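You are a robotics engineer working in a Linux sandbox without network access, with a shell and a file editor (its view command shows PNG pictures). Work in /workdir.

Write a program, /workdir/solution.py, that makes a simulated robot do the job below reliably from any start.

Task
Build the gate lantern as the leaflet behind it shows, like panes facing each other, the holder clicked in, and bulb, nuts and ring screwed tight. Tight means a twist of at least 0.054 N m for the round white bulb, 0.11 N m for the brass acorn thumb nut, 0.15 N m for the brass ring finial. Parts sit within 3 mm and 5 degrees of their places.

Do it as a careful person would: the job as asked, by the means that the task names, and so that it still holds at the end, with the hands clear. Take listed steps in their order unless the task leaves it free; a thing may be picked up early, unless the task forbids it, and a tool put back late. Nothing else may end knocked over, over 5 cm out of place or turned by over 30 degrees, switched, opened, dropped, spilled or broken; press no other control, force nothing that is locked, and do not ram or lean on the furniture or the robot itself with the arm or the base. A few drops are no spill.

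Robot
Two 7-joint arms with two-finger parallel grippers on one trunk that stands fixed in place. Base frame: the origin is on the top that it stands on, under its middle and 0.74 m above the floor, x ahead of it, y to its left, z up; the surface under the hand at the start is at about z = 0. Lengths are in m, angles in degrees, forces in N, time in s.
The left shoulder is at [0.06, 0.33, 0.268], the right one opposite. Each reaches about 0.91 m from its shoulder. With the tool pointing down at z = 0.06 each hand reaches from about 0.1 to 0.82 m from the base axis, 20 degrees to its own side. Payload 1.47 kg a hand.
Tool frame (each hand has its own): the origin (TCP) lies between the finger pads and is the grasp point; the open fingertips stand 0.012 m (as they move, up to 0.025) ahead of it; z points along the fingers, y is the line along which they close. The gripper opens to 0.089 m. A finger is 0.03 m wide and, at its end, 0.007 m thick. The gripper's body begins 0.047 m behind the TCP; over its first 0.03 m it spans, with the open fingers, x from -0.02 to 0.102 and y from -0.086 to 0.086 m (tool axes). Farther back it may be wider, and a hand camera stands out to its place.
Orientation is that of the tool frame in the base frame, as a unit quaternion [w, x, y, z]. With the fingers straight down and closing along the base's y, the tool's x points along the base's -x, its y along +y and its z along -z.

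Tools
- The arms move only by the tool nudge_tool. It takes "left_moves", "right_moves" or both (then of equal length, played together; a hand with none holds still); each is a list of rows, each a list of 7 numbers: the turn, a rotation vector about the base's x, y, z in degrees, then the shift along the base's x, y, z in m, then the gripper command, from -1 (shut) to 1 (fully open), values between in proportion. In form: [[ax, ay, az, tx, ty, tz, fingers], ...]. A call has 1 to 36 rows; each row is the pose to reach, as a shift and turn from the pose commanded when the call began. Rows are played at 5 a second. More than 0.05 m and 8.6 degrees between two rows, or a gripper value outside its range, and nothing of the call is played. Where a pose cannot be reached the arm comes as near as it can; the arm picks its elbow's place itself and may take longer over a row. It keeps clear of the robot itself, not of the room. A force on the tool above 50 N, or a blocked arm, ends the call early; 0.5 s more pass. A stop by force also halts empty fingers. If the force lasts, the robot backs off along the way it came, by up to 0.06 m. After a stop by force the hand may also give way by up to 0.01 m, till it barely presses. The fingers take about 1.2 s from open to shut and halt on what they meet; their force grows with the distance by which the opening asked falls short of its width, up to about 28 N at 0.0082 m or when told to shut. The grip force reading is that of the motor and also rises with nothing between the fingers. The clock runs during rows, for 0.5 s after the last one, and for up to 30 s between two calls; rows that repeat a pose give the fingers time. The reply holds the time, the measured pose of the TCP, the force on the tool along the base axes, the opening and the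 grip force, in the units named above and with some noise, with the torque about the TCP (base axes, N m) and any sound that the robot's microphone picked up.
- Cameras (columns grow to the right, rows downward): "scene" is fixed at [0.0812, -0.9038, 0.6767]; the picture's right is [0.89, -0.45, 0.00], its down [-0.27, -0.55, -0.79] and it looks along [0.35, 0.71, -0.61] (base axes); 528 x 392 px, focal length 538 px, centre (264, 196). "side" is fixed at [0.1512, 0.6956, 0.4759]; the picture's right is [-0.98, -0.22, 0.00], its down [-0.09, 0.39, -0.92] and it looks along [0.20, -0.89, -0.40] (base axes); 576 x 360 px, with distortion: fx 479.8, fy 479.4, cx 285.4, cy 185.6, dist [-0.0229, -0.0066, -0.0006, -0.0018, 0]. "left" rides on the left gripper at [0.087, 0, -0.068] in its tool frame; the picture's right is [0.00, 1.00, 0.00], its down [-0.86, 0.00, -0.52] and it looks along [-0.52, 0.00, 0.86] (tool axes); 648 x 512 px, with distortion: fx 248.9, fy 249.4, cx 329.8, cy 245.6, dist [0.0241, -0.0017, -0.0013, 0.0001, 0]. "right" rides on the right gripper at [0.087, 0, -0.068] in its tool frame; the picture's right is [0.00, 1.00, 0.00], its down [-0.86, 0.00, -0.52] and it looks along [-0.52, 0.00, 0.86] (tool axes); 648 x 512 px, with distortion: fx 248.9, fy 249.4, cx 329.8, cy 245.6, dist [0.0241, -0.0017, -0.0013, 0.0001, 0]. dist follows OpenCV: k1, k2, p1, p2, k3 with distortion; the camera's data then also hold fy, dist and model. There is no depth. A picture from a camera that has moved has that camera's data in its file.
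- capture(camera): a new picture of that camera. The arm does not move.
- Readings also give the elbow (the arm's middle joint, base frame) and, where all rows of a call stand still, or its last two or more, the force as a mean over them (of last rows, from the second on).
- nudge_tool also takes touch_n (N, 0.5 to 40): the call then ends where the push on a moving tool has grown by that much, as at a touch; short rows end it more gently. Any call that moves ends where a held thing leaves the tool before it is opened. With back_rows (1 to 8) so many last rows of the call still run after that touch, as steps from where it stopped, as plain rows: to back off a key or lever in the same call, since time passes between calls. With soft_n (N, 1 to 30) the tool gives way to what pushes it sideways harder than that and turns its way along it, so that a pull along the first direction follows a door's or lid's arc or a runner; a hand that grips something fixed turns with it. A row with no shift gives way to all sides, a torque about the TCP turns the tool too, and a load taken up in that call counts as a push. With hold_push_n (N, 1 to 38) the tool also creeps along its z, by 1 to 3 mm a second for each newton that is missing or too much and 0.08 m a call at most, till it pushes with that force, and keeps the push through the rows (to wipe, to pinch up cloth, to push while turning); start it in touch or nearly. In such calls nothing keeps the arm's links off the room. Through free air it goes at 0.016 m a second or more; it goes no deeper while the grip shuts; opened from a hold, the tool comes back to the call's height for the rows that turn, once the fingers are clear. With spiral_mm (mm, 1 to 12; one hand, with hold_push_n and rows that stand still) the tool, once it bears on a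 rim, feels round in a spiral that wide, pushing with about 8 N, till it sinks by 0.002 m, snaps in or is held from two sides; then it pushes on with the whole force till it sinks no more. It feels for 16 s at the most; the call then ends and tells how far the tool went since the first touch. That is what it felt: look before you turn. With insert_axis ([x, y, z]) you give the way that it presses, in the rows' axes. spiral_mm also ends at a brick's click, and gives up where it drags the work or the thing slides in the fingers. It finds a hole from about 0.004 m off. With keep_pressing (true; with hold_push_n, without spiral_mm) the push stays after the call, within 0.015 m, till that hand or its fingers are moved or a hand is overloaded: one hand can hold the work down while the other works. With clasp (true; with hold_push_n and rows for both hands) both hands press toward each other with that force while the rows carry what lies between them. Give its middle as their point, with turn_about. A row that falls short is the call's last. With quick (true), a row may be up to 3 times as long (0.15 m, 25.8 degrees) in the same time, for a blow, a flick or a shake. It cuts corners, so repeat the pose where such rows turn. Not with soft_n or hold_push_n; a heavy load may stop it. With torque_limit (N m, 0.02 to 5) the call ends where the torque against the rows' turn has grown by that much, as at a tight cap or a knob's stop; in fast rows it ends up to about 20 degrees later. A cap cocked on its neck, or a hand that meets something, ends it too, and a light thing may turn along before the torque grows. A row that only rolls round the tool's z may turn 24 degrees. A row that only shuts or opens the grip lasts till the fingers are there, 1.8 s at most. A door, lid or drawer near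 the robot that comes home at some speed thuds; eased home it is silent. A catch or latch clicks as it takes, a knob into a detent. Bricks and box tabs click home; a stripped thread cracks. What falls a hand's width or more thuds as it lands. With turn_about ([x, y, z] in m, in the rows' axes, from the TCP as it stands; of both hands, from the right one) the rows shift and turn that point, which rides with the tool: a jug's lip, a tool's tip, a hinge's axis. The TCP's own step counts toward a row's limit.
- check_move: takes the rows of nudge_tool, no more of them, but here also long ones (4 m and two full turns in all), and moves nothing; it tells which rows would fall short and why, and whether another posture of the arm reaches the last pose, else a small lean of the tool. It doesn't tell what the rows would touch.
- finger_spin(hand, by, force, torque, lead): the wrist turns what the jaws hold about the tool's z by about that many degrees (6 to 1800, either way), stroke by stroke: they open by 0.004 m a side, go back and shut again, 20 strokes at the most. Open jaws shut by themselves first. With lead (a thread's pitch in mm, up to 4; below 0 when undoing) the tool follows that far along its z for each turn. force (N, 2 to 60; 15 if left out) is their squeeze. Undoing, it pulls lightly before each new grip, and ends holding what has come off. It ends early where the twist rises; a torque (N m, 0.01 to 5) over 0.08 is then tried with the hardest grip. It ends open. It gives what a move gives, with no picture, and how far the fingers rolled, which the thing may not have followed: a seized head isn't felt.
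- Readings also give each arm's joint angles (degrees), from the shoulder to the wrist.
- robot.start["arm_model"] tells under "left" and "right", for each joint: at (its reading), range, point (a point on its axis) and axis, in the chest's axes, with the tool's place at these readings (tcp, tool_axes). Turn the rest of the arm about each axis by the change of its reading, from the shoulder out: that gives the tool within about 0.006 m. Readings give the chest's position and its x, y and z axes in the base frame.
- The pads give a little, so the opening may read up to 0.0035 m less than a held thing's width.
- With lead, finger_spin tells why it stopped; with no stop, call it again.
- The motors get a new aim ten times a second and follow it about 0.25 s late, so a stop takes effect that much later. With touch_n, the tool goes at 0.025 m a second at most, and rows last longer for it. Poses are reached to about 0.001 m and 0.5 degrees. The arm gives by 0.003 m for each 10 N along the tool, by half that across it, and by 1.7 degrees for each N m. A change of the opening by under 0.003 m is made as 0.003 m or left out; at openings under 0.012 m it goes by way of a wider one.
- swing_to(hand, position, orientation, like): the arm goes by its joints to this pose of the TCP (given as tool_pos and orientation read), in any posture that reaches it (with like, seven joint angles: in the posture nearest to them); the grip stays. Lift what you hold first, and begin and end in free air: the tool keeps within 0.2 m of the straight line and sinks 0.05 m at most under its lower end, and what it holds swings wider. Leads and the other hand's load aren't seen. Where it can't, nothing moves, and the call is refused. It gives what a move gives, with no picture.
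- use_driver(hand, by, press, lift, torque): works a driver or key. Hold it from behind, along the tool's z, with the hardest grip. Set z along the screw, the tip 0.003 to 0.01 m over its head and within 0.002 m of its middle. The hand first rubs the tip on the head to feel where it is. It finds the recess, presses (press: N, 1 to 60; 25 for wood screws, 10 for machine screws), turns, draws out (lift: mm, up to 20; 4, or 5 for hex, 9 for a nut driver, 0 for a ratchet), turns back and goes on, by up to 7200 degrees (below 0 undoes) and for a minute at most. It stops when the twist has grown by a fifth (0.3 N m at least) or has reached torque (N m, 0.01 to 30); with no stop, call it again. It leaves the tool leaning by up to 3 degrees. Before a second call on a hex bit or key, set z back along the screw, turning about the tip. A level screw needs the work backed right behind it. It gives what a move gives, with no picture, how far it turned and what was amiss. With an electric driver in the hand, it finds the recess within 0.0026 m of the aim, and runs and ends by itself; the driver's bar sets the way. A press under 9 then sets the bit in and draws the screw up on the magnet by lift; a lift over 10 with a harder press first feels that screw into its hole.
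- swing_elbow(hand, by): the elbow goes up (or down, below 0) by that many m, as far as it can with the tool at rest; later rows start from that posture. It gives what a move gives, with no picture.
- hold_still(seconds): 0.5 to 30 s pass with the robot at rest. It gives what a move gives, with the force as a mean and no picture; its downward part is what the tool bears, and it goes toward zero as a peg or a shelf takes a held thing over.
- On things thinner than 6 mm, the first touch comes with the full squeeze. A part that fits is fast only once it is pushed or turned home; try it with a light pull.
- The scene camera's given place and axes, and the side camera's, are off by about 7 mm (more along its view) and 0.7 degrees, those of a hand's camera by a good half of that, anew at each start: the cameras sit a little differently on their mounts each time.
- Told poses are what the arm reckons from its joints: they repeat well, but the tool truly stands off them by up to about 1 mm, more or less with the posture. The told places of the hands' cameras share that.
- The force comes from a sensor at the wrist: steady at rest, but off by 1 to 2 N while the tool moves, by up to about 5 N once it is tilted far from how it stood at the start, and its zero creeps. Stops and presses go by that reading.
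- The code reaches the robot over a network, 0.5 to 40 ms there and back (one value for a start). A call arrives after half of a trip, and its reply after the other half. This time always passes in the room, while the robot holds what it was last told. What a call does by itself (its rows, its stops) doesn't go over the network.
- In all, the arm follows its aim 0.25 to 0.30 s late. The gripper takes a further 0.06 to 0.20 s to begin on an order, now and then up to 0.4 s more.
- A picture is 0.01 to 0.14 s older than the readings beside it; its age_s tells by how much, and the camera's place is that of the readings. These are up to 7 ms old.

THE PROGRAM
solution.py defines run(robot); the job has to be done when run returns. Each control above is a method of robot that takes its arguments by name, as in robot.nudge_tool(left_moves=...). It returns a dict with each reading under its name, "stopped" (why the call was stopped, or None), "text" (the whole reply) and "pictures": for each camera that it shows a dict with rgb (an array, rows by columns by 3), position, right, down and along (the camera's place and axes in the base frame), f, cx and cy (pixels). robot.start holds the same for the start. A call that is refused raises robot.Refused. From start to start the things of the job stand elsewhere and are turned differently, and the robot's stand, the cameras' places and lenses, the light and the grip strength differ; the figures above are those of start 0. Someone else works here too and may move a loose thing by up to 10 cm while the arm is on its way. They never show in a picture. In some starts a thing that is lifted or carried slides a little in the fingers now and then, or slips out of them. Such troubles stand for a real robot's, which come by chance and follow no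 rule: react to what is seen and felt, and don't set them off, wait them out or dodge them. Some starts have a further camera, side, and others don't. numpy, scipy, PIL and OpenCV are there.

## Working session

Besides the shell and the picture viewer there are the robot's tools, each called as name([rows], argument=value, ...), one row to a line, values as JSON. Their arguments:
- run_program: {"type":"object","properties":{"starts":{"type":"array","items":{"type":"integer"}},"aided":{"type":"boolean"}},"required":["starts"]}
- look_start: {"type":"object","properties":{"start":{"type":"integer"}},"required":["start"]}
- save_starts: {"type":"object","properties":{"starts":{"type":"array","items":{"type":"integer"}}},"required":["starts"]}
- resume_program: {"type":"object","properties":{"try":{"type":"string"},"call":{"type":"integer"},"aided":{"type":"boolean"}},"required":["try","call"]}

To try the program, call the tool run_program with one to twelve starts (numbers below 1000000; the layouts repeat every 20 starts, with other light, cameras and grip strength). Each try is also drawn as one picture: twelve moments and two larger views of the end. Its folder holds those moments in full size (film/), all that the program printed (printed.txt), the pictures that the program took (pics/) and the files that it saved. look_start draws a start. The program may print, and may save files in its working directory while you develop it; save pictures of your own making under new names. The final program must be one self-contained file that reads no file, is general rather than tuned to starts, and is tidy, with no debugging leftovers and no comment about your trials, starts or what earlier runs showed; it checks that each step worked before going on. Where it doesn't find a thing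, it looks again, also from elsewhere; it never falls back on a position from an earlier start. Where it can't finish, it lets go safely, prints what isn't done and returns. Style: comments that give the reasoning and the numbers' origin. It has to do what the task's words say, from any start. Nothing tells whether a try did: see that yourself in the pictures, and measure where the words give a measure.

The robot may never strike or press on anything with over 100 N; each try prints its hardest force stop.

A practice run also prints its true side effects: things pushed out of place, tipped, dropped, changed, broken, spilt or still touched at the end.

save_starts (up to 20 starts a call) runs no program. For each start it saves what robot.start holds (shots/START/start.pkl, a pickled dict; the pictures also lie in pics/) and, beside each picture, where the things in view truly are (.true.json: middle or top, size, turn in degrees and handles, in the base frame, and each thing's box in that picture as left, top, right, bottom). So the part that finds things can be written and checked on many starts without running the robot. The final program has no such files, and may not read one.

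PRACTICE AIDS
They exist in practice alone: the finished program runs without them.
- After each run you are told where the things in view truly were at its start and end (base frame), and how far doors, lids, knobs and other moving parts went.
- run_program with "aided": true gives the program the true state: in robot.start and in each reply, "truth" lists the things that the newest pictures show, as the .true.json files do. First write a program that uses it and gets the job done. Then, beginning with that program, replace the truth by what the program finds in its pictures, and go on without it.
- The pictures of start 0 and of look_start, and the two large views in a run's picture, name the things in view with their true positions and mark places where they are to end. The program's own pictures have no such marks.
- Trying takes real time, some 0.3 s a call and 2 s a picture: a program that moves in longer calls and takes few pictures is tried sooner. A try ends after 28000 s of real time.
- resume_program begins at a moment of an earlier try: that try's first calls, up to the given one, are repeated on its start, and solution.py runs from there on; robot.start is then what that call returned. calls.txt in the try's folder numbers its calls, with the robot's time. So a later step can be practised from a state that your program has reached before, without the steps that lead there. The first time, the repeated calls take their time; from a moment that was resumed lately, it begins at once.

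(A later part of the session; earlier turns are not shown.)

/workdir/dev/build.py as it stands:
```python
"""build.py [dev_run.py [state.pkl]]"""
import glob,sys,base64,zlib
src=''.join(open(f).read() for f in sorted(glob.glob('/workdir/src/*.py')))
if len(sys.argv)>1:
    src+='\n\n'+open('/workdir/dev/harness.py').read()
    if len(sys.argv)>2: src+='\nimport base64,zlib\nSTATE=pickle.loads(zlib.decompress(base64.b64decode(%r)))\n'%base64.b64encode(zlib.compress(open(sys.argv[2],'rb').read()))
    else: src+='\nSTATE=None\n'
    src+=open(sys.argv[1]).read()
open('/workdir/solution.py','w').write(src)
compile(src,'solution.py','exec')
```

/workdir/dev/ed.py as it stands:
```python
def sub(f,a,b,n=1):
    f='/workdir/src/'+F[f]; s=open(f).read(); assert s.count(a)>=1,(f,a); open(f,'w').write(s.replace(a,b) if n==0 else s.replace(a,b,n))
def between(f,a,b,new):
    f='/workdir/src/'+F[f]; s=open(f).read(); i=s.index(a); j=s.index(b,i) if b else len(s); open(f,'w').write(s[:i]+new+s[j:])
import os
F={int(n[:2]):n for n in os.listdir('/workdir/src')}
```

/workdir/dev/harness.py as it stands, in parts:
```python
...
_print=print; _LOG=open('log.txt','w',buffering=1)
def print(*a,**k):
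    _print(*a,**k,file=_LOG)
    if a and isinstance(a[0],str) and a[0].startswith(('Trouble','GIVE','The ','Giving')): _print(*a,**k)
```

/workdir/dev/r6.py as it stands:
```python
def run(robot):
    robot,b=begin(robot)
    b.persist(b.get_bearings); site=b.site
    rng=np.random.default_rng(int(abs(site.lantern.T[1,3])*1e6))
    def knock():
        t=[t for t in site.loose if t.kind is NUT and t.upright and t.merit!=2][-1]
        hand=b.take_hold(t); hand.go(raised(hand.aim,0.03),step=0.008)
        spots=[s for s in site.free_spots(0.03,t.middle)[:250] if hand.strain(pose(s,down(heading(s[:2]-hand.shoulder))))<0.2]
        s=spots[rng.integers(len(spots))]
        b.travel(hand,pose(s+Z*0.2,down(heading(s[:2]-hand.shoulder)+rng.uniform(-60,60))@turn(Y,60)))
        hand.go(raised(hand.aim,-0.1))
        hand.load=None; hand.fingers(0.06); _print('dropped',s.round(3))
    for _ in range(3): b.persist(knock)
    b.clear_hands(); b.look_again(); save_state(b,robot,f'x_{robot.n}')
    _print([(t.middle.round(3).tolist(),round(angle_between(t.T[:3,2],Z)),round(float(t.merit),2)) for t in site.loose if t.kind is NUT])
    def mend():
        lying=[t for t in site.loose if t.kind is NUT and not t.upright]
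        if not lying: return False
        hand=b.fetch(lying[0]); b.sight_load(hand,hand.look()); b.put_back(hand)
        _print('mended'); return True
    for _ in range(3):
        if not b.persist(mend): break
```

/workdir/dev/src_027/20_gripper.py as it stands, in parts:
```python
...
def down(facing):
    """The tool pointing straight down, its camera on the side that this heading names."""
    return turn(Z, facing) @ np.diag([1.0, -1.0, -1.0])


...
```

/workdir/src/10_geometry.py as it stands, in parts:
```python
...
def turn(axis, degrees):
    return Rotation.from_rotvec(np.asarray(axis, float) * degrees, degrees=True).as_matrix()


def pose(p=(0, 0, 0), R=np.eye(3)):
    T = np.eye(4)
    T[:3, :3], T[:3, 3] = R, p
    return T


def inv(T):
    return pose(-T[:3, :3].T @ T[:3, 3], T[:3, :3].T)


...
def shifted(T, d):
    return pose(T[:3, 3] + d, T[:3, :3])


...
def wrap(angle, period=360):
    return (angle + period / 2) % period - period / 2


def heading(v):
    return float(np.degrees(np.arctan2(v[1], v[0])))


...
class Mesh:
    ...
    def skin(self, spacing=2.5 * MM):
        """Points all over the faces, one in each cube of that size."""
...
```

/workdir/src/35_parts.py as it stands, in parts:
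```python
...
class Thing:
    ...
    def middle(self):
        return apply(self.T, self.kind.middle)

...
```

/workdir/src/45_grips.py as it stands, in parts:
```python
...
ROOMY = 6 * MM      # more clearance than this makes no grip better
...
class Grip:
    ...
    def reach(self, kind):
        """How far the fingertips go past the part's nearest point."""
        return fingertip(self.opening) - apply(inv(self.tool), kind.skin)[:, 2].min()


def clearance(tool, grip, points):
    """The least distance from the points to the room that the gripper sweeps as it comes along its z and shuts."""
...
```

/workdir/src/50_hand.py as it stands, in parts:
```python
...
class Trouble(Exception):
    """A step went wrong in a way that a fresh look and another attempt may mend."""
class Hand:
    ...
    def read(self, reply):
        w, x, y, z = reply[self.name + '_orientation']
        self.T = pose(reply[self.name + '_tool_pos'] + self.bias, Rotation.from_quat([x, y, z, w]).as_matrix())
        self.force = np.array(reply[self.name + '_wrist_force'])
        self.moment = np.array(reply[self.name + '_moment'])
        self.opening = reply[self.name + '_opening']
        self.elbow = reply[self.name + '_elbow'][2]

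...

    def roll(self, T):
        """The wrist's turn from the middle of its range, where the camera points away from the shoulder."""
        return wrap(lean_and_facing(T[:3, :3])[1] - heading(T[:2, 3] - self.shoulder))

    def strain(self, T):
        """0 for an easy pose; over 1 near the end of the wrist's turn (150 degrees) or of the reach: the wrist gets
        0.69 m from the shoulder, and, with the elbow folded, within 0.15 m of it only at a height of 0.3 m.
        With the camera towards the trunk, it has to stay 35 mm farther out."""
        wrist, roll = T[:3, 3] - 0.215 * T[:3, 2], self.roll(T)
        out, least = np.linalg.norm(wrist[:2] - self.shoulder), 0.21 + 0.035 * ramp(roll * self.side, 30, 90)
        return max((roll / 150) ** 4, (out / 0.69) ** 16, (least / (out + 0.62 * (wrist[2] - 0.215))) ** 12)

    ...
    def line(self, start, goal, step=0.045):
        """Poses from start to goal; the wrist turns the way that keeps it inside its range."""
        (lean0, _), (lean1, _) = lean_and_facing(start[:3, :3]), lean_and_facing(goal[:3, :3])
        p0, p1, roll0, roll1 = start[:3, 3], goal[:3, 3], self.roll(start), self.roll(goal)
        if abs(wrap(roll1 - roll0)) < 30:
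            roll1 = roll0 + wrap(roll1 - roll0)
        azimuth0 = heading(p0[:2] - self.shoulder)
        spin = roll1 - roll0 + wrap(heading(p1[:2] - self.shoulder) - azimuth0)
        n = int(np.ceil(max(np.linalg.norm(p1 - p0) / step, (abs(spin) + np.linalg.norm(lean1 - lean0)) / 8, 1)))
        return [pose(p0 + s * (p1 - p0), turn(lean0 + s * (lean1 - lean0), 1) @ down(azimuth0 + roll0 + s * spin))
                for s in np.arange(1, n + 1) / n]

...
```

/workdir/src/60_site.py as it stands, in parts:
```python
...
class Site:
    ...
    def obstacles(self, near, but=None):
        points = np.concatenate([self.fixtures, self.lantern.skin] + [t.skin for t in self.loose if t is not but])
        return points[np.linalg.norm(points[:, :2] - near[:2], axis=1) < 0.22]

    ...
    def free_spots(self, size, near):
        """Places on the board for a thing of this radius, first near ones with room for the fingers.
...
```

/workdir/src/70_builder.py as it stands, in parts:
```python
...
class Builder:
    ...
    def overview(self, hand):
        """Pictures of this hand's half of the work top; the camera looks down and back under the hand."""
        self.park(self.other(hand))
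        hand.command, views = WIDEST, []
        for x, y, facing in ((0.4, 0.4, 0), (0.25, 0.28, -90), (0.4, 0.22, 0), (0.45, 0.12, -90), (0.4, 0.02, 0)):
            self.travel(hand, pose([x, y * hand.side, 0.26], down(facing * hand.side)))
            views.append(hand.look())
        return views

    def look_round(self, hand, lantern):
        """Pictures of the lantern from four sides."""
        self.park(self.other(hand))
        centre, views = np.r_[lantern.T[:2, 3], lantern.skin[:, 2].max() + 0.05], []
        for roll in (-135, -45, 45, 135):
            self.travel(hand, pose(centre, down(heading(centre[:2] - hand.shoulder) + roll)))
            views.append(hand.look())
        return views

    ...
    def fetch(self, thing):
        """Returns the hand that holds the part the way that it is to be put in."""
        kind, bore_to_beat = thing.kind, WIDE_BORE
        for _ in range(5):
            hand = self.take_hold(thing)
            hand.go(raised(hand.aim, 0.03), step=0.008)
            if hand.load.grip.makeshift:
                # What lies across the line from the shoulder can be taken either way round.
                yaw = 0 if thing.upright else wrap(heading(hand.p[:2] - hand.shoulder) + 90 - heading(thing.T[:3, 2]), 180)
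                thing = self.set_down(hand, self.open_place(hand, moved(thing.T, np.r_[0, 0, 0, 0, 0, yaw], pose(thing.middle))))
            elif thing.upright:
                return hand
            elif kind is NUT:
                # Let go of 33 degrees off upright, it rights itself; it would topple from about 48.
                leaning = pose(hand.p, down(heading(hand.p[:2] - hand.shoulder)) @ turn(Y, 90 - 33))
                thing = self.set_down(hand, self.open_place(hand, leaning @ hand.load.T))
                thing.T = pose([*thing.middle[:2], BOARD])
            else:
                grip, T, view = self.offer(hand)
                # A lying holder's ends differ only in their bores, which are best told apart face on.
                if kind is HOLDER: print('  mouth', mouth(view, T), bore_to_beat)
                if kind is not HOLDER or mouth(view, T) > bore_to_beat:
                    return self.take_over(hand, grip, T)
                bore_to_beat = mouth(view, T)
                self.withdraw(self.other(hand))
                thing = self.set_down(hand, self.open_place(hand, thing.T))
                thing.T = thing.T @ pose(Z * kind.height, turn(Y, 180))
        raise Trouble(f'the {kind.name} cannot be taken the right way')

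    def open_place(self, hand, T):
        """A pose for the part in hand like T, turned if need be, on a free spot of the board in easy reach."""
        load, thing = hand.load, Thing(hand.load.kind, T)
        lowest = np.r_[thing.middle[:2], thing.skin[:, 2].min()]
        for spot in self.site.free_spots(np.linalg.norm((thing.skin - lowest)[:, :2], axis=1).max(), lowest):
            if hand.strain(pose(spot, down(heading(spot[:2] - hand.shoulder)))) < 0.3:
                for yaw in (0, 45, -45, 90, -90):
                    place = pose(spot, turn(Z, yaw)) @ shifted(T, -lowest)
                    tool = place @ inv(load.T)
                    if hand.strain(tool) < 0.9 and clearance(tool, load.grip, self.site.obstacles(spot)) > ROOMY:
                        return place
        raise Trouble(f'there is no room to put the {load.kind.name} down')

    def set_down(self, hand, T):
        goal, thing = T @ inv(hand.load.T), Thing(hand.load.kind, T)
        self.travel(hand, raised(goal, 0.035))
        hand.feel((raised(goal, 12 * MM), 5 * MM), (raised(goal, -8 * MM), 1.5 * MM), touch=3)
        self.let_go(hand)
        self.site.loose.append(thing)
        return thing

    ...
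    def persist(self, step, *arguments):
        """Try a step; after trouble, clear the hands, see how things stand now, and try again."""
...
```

View /workdir/runs/035_start35/film.png

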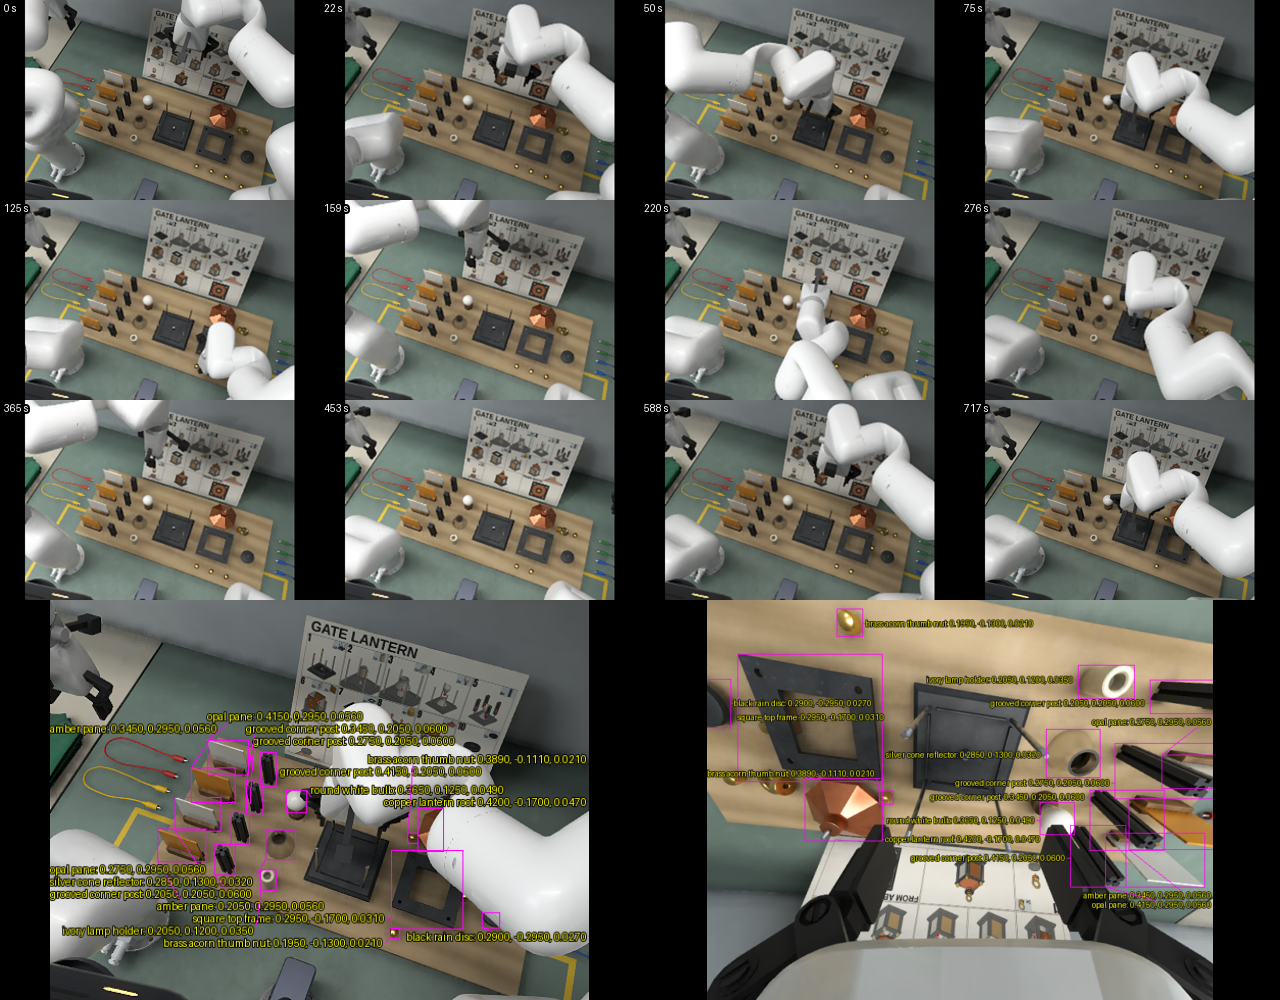

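```bash
cd /workdir/dev;  cat > e6.py <<'E'
from ed import *
between(70,"    def open_place(","    def set_down",'''    def open_place(self, hand, T):
        """A pose for the part in hand like T, as seen from the shoulder, but on a free spot of the board in easy reach."""
        load, thing = hand.load, Thing(hand.load.kind, T)
        lowest = np.r_[thing.middle[:2], thing.skin[:, 2].min()]
        for spot in self.site.free_spots(np.linalg.norm((thing.skin - lowest)[:, :2], axis=1).max(), lowest):
            place = pose(spot, turn(Z, hand.azimuth(spot) - hand.azimuth(lowest))) @ shifted(T, -lowest)
            tool = place @ inv(load.T)
            if (hand.strain(tool) < 1 and hand.strain(pose(spot, down(hand.azimuth(spot)))) < 0.3
                    and clearance(tool, load.grip, self.site.obstacles(spot)) > ROOMY):
                return place
        raise Trouble(f'there is no room to put the {load.kind.name} down')

''')
between(70,"                # What lies across the line","                thing = self.set_down(hand, self.open_place(hand, moved","""                # What lies across the line from the shoulder can be taken either way round.
                roll, across = hand.roll(hand.T), hand.azimuth(hand.p) + 90 - heading(thing.T[:3, 2])
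                yaw = 0 if thing.upright else wrap(roll + across, 180) - roll
""")
sub(70,"down(heading(hand.p[:2] - hand.shoulder)) @ turn(Y, 90 - 33)","down(hand.azimuth(hand.p)) @ turn(Y, 90 - 33)")
sub(70,"down(heading(centre[:2] - hand.shoulder) + roll)","down(hand.azimuth(centre) + roll)")
sub(70,"(0.25, 0.28, -90)","(0.3, 0.28, -90)")
sub(50,"    def roll(self, T):",'''    def azimuth(self, p):
        return heading(p[:2] - self.shoulder)

    def roll(self, T):''')
sub(50,"[1] - heading(T[:2, 3] - self.shoulder))","[1] - self.azimuth(T[:3, 3]))")
sub(50,"""        azimuth0 = heading(p0[:2] - self.shoulder)
        spin = roll1 - roll0 + wrap(heading(p1[:2] - self.shoulder) - azimuth0)
""","""        spin = roll1 - roll0 + wrap(self.azimuth(p1) - self.azimuth(p0))
""")
sub(50,"down(azimuth0 + roll0 + s * spin)","down(self.azimuth(p0) + roll0 + s * spin)")
E
python e6.py; cd ..
python - <<'E'
import glob,re,numpy as np
rows=[]
for f in sorted(glob.glob('runs/032*/log.txt')):
    seat='look'
    for l in open(f):
        if l.startswith('== SEAT'): seat=l[8:].strip()
        m=re.search(r'nudge (.) .*p=\[(.*?)\].*j=\[(.*?)\] ez=([\d.]+)',l)
        if m:
            p=[float(x) for x in m.group(2).split(',')]; j=[int(x) for x in m.group(3).split(',')]
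            if abs(p[0]-250)<3 and abs(abs(p[1])-280)<3 and p[2]>250: continue
            rows.append((float(m.group(4)),f[5:16],seat,m.group(1),p,j))
rows.sort(key=lambda r:r[0])
for r in rows[:14]: print(r)
print(np.percentile([r[0] for r in rows],[1,5,20,50]))
E
python - <<'E'
s=open('/workdir/dev/r6.py').read()
i=s.index("        spots=");j=s.index("    for _ in range(3): b.persist(knock)")
s=s[:i]+"""        lean=pose(hand.p,down(hand.azimuth(hand.p))@turn(Y,58))
        th=b.set_down(hand,b.open_place(hand,lean@hand.load.T)); th.merit=2; _print('laid',th.middle.round(3))
"""+s[j:]
open('/workdir/dev/r6.py','w').write(s)
E
python dev/build.py dev/r6.py
```

```text
(0.35, '032_start44', '18 ring finial', 'l', [299.9, 469.0, 299.6], [-118, 81, 138, 133, -47, 115, 29])
(0.38, '032_start41', '7 amber pane', 'l', [205.1, 245.1, 135.1], [57, -76, -29, 177, -29, 78, -35])
(0.38, '032_start42', '18 ring finial', 'l', [299.6, 468.8, 300.7], [-125, 76, 138, 134, -44, 110, 24])
(0.39, '032_start41', '7 amber pane', 'l', [204.6, 245.3, 104.7], [54, -73, -34, 181, -34, 72, -36])
(0.39, '032_start41', '7 amber pane', 'l', [204.5, 245.3, 104.6], [54, -73, -34, 181, -34, 72, -36])
(0.41, '032_start44', '18 ring finial', 'l', [349.0, -53.6, 236.3], [-19, 63, 106, 108, -60, 95, -101])
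(0.41, '032_start44', '18 ring finial', 'l', [349.1, -53.5, 236.4], [-19, 63, 106, 108, -59, 95, -98])
(0.41, '032_start44', '18 ring finial', 'l', [349.1, -53.4, 235.7], [-19, 63, 106, 109, -59, 95, -94])
(0.41, '032_start48', '7 amber pane', 'l', [204.8, 347.0, 138.1], [-42, -71, 13, 177, 25, 85, 47])
(0.41, '032_start57', '2 bulb', 'l', [299.6, -154.6, 133.2], [2, 60, 85, 103, -61, 79, -107])
(0.41, '032_start57', '2 bulb', 'l', [300.7, -154.6, 130.2], [2, 60, 84, 104, -61, 78, -106])
(0.41, '032_start57', '2 bulb', 'l', [301.0, -154.6, 128.3], [2, 61, 84, 104, -62, 79, -106])
(0.41, '032_start59', '18 ring finial', 'l', [300.9, 469.1, 300.1], [-132, 70, 138, 135, -40, 104, 19])
(0.42, '032_start41', '7 amber pane', 'l', [203.9, 244.0, 137.2], [31, -70, 0, 178, 0, 72, -59])
[0.45 0.49 0.53 0.55]
```

run_program(starts=[34,35,47], aided=true)

```text
start 34: the program ran to its end; ended at 299 s after 137 calls; force stops 0; side effects: none; picture: runs/036_start34/film.png
truly, at the start (base frame, m): silver cone reflector middle [0.335, 0.18, 0.032], turned -90.0 degrees; grooved corner post middle [0.255, 0.255, 0.06], turned -90.0 degrees; amber pane middle [0.255, 0.345, 0.056], turned -90.0 degrees; grooved corner post middle [0.325, 0.255, 0.06], turned -90.0 degrees; opal pane middle [0.325, 0.345, 0.056], turned -90.0 degrees; grooved corner post middle [0.395, 0.255, 0.06], turned -90.0 degrees; amber pane middle [0.395, 0.345, 0.056], turned -90.0 degrees; grooved corner post middle [0.465, 0.255, 0.06], turned -90.0 degrees; opal pane middle [0.465, 0.345, 0.056], turned -90.0 degrees; square top frame middle [0.345, -0.12, 0.031], turned -90.0 degrees; copper lantern roof middle [0.47, -0.12, 0.047], turned -90.0 degrees; black rain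 disc middle [0.34, -0.245, 0.027], turned -90.0 degrees; ivory lamp holder middle [0.255, 0.17, 0.035], turned -90.0 degrees; round white bulb middle [0.415, 0.175, 0.049], turned -90.0 degrees; brass acorn thumb nut middle [0.245, -0.08, 0.021], turned -90.0 degrees; brass acorn thumb nut middle [0.245, -0.135, 0.021], turned -90.0 degrees
truly, at the end (base frame, m): silver cone reflector middle [0.335, 0.18, 0.032], turned -90.0 degrees; grooved corner post middle [0.255, 0.255, 0.06], turned -90.0 degrees; amber pane middle [0.255, 0.345, 0.056], turned -90.0 degrees; grooved corner post middle [0.325, 0.255, 0.06], turned -90.0 degrees; opal pane middle [0.325, 0.345, 0.056], turned -90.0 degrees; grooved corner post middle [0.395, 0.255, 0.06], turned -90.0 degrees; amber pane middle [0.395, 0.345, 0.056], turned -90.0 degrees; grooved corner post middle [0.465, 0.255, 0.06], turned -90.0 degrees; opal pane middle [0.465, 0.345, 0.056], turned -90.0 degrees; square top frame middle [0.345, -0.12, 0.031], turned -90.0 degrees; copper lantern roof middle [0.47, -0.12, 0.047], turned -90.0 degrees; black rain disc middle [0.34, -0.245, 0.027], turned -90.0 degrees; ivory lamp holder middle [0.255, 0.17, 0.035], turned -90.0 degrees; round white bulb middle [0.415, 0.175, 0.049], turned -90.0 degrees; brass acorn thumb nut middle [0.229, 0.112, 0.021], turned -21.0 degrees; brass acorn thumb nut middle [0.495, -0.288, 0.021], turned 88.0 degrees
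laid [0.231 0.115 0.024]
laid [ 0.511 -0.215  0.024]
laid [ 0.511 -0.285  0.024]
[([0.225, -0.237, 0.02], 0, 0.72), ([0.506, -0.279, 0.02], 90, 0.63), ([0.509, -0.213, 0.021], 0, 0.56), ([0.232, 0.114, 0.021], 0, 0.51)]
mended

start 35: the program crashed; ended at 1561 s after 697 calls; force stops 0; side effects: la nut2 is still touched; picture: runs/036_start35/film.png
truly, at the start (base frame, m): silver cone reflector middle [0.285, 0.13, 0.032], turned -90.0 degrees; grooved corner post middle [0.205, 0.205, 0.06], turned -90.0 degrees; amber pane middle [0.205, 0.295, 0.056], turned -90.0 degrees; grooved corner post middle [0.275, 0.205, 0.06], turned -90.0 degrees; opal pane middle [0.275, 0.295, 0.056], turned -90.0 degrees; grooved corner post middle [0.345, 0.205, 0.06], turned -90.0 degrees; amber pane middle [0.345, 0.295, 0.056], turned -90.0 degrees; grooved corner post middle [0.415, 0.205, 0.06], turned -90.0 degrees; opal pane middle [0.415, 0.295, 0.056], turned -90.0 degrees; square top frame middle [0.295, -0.17, 0.031], turned -90.0 degrees; copper lantern roof middle [0.42, -0.17, 0.047], turned -90.0 degrees; black rain disc middle [0.29, -0.295, 0.027], turned -90.0 degrees; ivory lamp holder middle [0.205, 0.12, 0.035], turned -90.0 degrees; round white bulb middle [0.365, 0.125, 0.049], turned -90.0 degrees; brass acorn thumb nut middle [0.195, -0.13, 0.021], turned -90.0 degrees; brass acorn thumb nut middle [0.195, -0.185, 0.021], turned -90.0 degrees
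truly, at the end (base frame, m): silver cone reflector middle [0.285, 0.13, 0.032], turned -90.0 degrees; grooved corner post middle [0.205, 0.205, 0.06], turned -90.0 degrees; amber pane middle [0.205, 0.295, 0.056], turned -90.0 degrees; grooved corner post middle [0.275, 0.205, 0.06], turned -90.0 degrees; opal pane middle [0.275, 0.295, 0.056], turned -90.0 degrees; grooved corner post middle [0.345, 0.205, 0.06], turned -90.0 degrees; amber pane middle [0.345, 0.295, 0.056], turned -90.0 degrees; grooved corner post middle [0.415, 0.205, 0.06], turned -90.0 degrees; opal pane middle [0.415, 0.295, 0.056], turned -90.0 degrees; square top frame middle [0.295, -0.17, 0.031], turned -90.0 degrees; copper lantern roof middle [0.42, -0.17, 0.047], turned -90.0 degrees; black rain disc middle [0.29, -0.295, 0.027], turned -90.0 degrees; ivory lamp holder middle [0.208, 0.125, 0.035], turned -88.0 degrees; round white bulb middle [0.365, 0.125, 0.049], turned -90.0 degrees; brass acorn thumb nut middle [0.195, -0.13, 0.021], turned -90.0 degrees; brass acorn thumb nut middle [0.179, -0.18, 0.021], turned 0.0 degrees
Trouble: there is no room to put the nut down.
Trouble: the nut is not where it was.
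Trouble: there is no room to put the nut down.
Trouble: there is no room to put the nut down.
laid [0.191 0.105 0.023]
Trouble: there is no room to put the nut down.
Trouble: there is no room to put the nut down.
Trouble: there is no room to put the nut down.
Trouble: there is no room to put the nut down.
Trouble: there is no room to put the nut down.
laid [ 0.181 -0.185  0.024]
Trouble: there is no room to put the nut down.
Trouble: there is no room to put the nut down.
Trouble: there is no room to put the nut down.
Trouble: there is no room to put the nut down.
Trouble: there is no room to put the nut down.
Trouble: there is no room to put the nut down.
Trouble: there is no room to put the nut down.
Traceback (most recent call last):
  File "solution.py", line 1752, in run
    for _ in range(3): b.persist(knock)
                       ~~~~~~~~~^^^^^^^
  File "solution.py", line 1646, in persist
    raise Trouble('seven attempts at one step failed')
<run_path>.Trouble: seven attempts at one step failed

start 47: the program ran to its end; ended at 302 s after 145 calls; force stops 0; side effects: none; picture: runs/036_start47/film.png
truly, at the start (base frame, m): silver cone reflector middle [0.335, 0.18, 0.032], turned -90.0 degrees; grooved corner post middle [0.255, 0.255, 0.06], turned -90.0 degrees; amber pane middle [0.255, 0.345, 0.056], turned -90.0 degrees; grooved corner post middle [0.325, 0.255, 0.06], turned -90.0 degrees; opal pane middle [0.325, 0.345, 0.056], turned -90.0 degrees; grooved corner post middle [0.395, 0.255, 0.06], turned -90.0 degrees; amber pane middle [0.395, 0.345, 0.056], turned -90.0 degrees; grooved corner post middle [0.465, 0.255, 0.06], turned -90.0 degrees; opal pane middle [0.465, 0.345, 0.056], turned -90.0 degrees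; square top frame middle [0.345, -0.12, 0.031], turned -90.0 degrees; copper lantern roof middle [0.47, -0.12, 0.047], turned -90.0 degrees; black rain disc middle [0.34, -0.245, 0.027], turned -90.0 degrees; ivory lamp holder middle [0.255, 0.17, 0.035], turned -90.0 degrees; round white bulb middle [0.44, 0.155, 0.028], turned 26.0 degrees; brass acorn thumb nut middle [0.245, -0.08, 0.021], turned -90.0 degrees; brass acorn thumb nut middle [0.245, -0.135, 0.021], turned -90.0 degrees
truly, at the end (base frame, m): silver cone reflector middle [0.335, 0.18, 0.032], turned -90.0 degrees; grooved corner post middle [0.255, 0.255, 0.06], turned -90.0 degrees; amber pane middle [0.255, 0.345, 0.056], turned -90.0 degrees; grooved corner post middle [0.325, 0.255, 0.06], turned -90.0 degrees; opal pane middle [0.325, 0.345, 0.056], turned -90.0 degrees; grooved corner post middle [0.395, 0.255, 0.06], turned -90.0 degrees; amber pane middle [0.395, 0.345, 0.056], turned -90.0 degrees; grooved corner post middle [0.465, 0.255, 0.06], turned -90.0 degrees; opal pane middle [0.465, 0.345, 0.056], turned -90.0 degrees; square top frame middle [0.345, -0.12, 0.031], turned -90.0 degrees; copper lantern roof middle [0.47, -0.12, 0.047], turned -90.0 degrees; black rain disc middle [0.34, -0.245, 0.027], turned -90.0 degrees; ivory lamp holder middle [0.255, 0.17, 0.035], turned -90.0 degrees; round white bulb middle [0.44, 0.155, 0.028], turned 26.0 degrees; brass acorn thumb nut middle [0.245, -0.08, 0.021], turned -90.0 degrees; brass acorn thumb nut middle [0.245, -0.135, 0.021], turned -90.0 degrees
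laid [0.23  0.115 0.024]
laid [ 0.5   -0.215  0.023]
Trouble: there is no room to put the nut down.
laid [ 0.23  -0.205  0.024]
[([0.245, -0.08, 0.021], 0, 0.75), ([0.246, -0.135, 0.021], 0, 0.74), ([0.228, -0.201, 0.021], 0, 0.72), ([0.5, -0.21, 0.021], 0, 0.51)]
```

```bash
cd /workdir; ls; ls src dev runs | head -120; wc -l src/*.py
```

```text
dev
pics
runs
shots
solution.py
src
start0
v
dev:
ba.py
base.py
build.py
cal0.pkl
cal1.pkl
dims.py
e1.py
e2.py
e3.py
e4.py
e5.py
e6.py
ed.py
ex0.pkl
ex1.pkl
f1.py
f2.py
f3.py
f4.py
f5.py
g1.py
g2.py
g3.py
harness.py
lib.py
m1.py
m2.py
models.py
mouths.pkl
mouths2.pkl
o1.txt
o2.txt
q1.py
q2.py
q3.py
q4.py
q5.py
q6.py
q7.py
r1.py
r2.py
r3.py
r4.py
r5.py
r6.py
r_survey.py
rings.pkl
show.py
src_027
sv
t1.py
t10.py
t11.py
t12.py
t13.py
t14.py
t15.py
t16.py
t17.py
t18.py
t19.py
t2.py
t20.py
t21.py
t22.py
t3.py
t4.py
t5.py
t6.py
t7.py
t8.py
t9.py

runs:
002_start0
003_start0
004_start0
005_start0
006_start6
007_start0
007_start11
007_start14
007_start16
007_start17
007_start7
007_start8
007_start9
008_start9
009_start9
010_start9
011_start9
012_start9
013_start9
014_start9
015_start9
016_start9
017_start9
018_start9
019_start9
020_start9
021_start9
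022_start9
023_start9
024_start9
025_start9
026_start9
027_start0
027_start10
027_start16
027_start6
028_start16
029_start21
029_start22
029_start23
029_start24
029_start25
029_start27
029_start28
029_start29
  153 src/10_geometry.py
   50 src/20_gripper.py
  206 src/30_vision.py
  125 src/35_parts.py
  156 src/40_finding.py
  111 src/45_grips.py
  145 src/50_hand.py
  166 src/60_site.py
  550 src/70_builder.py
 1662 total
```

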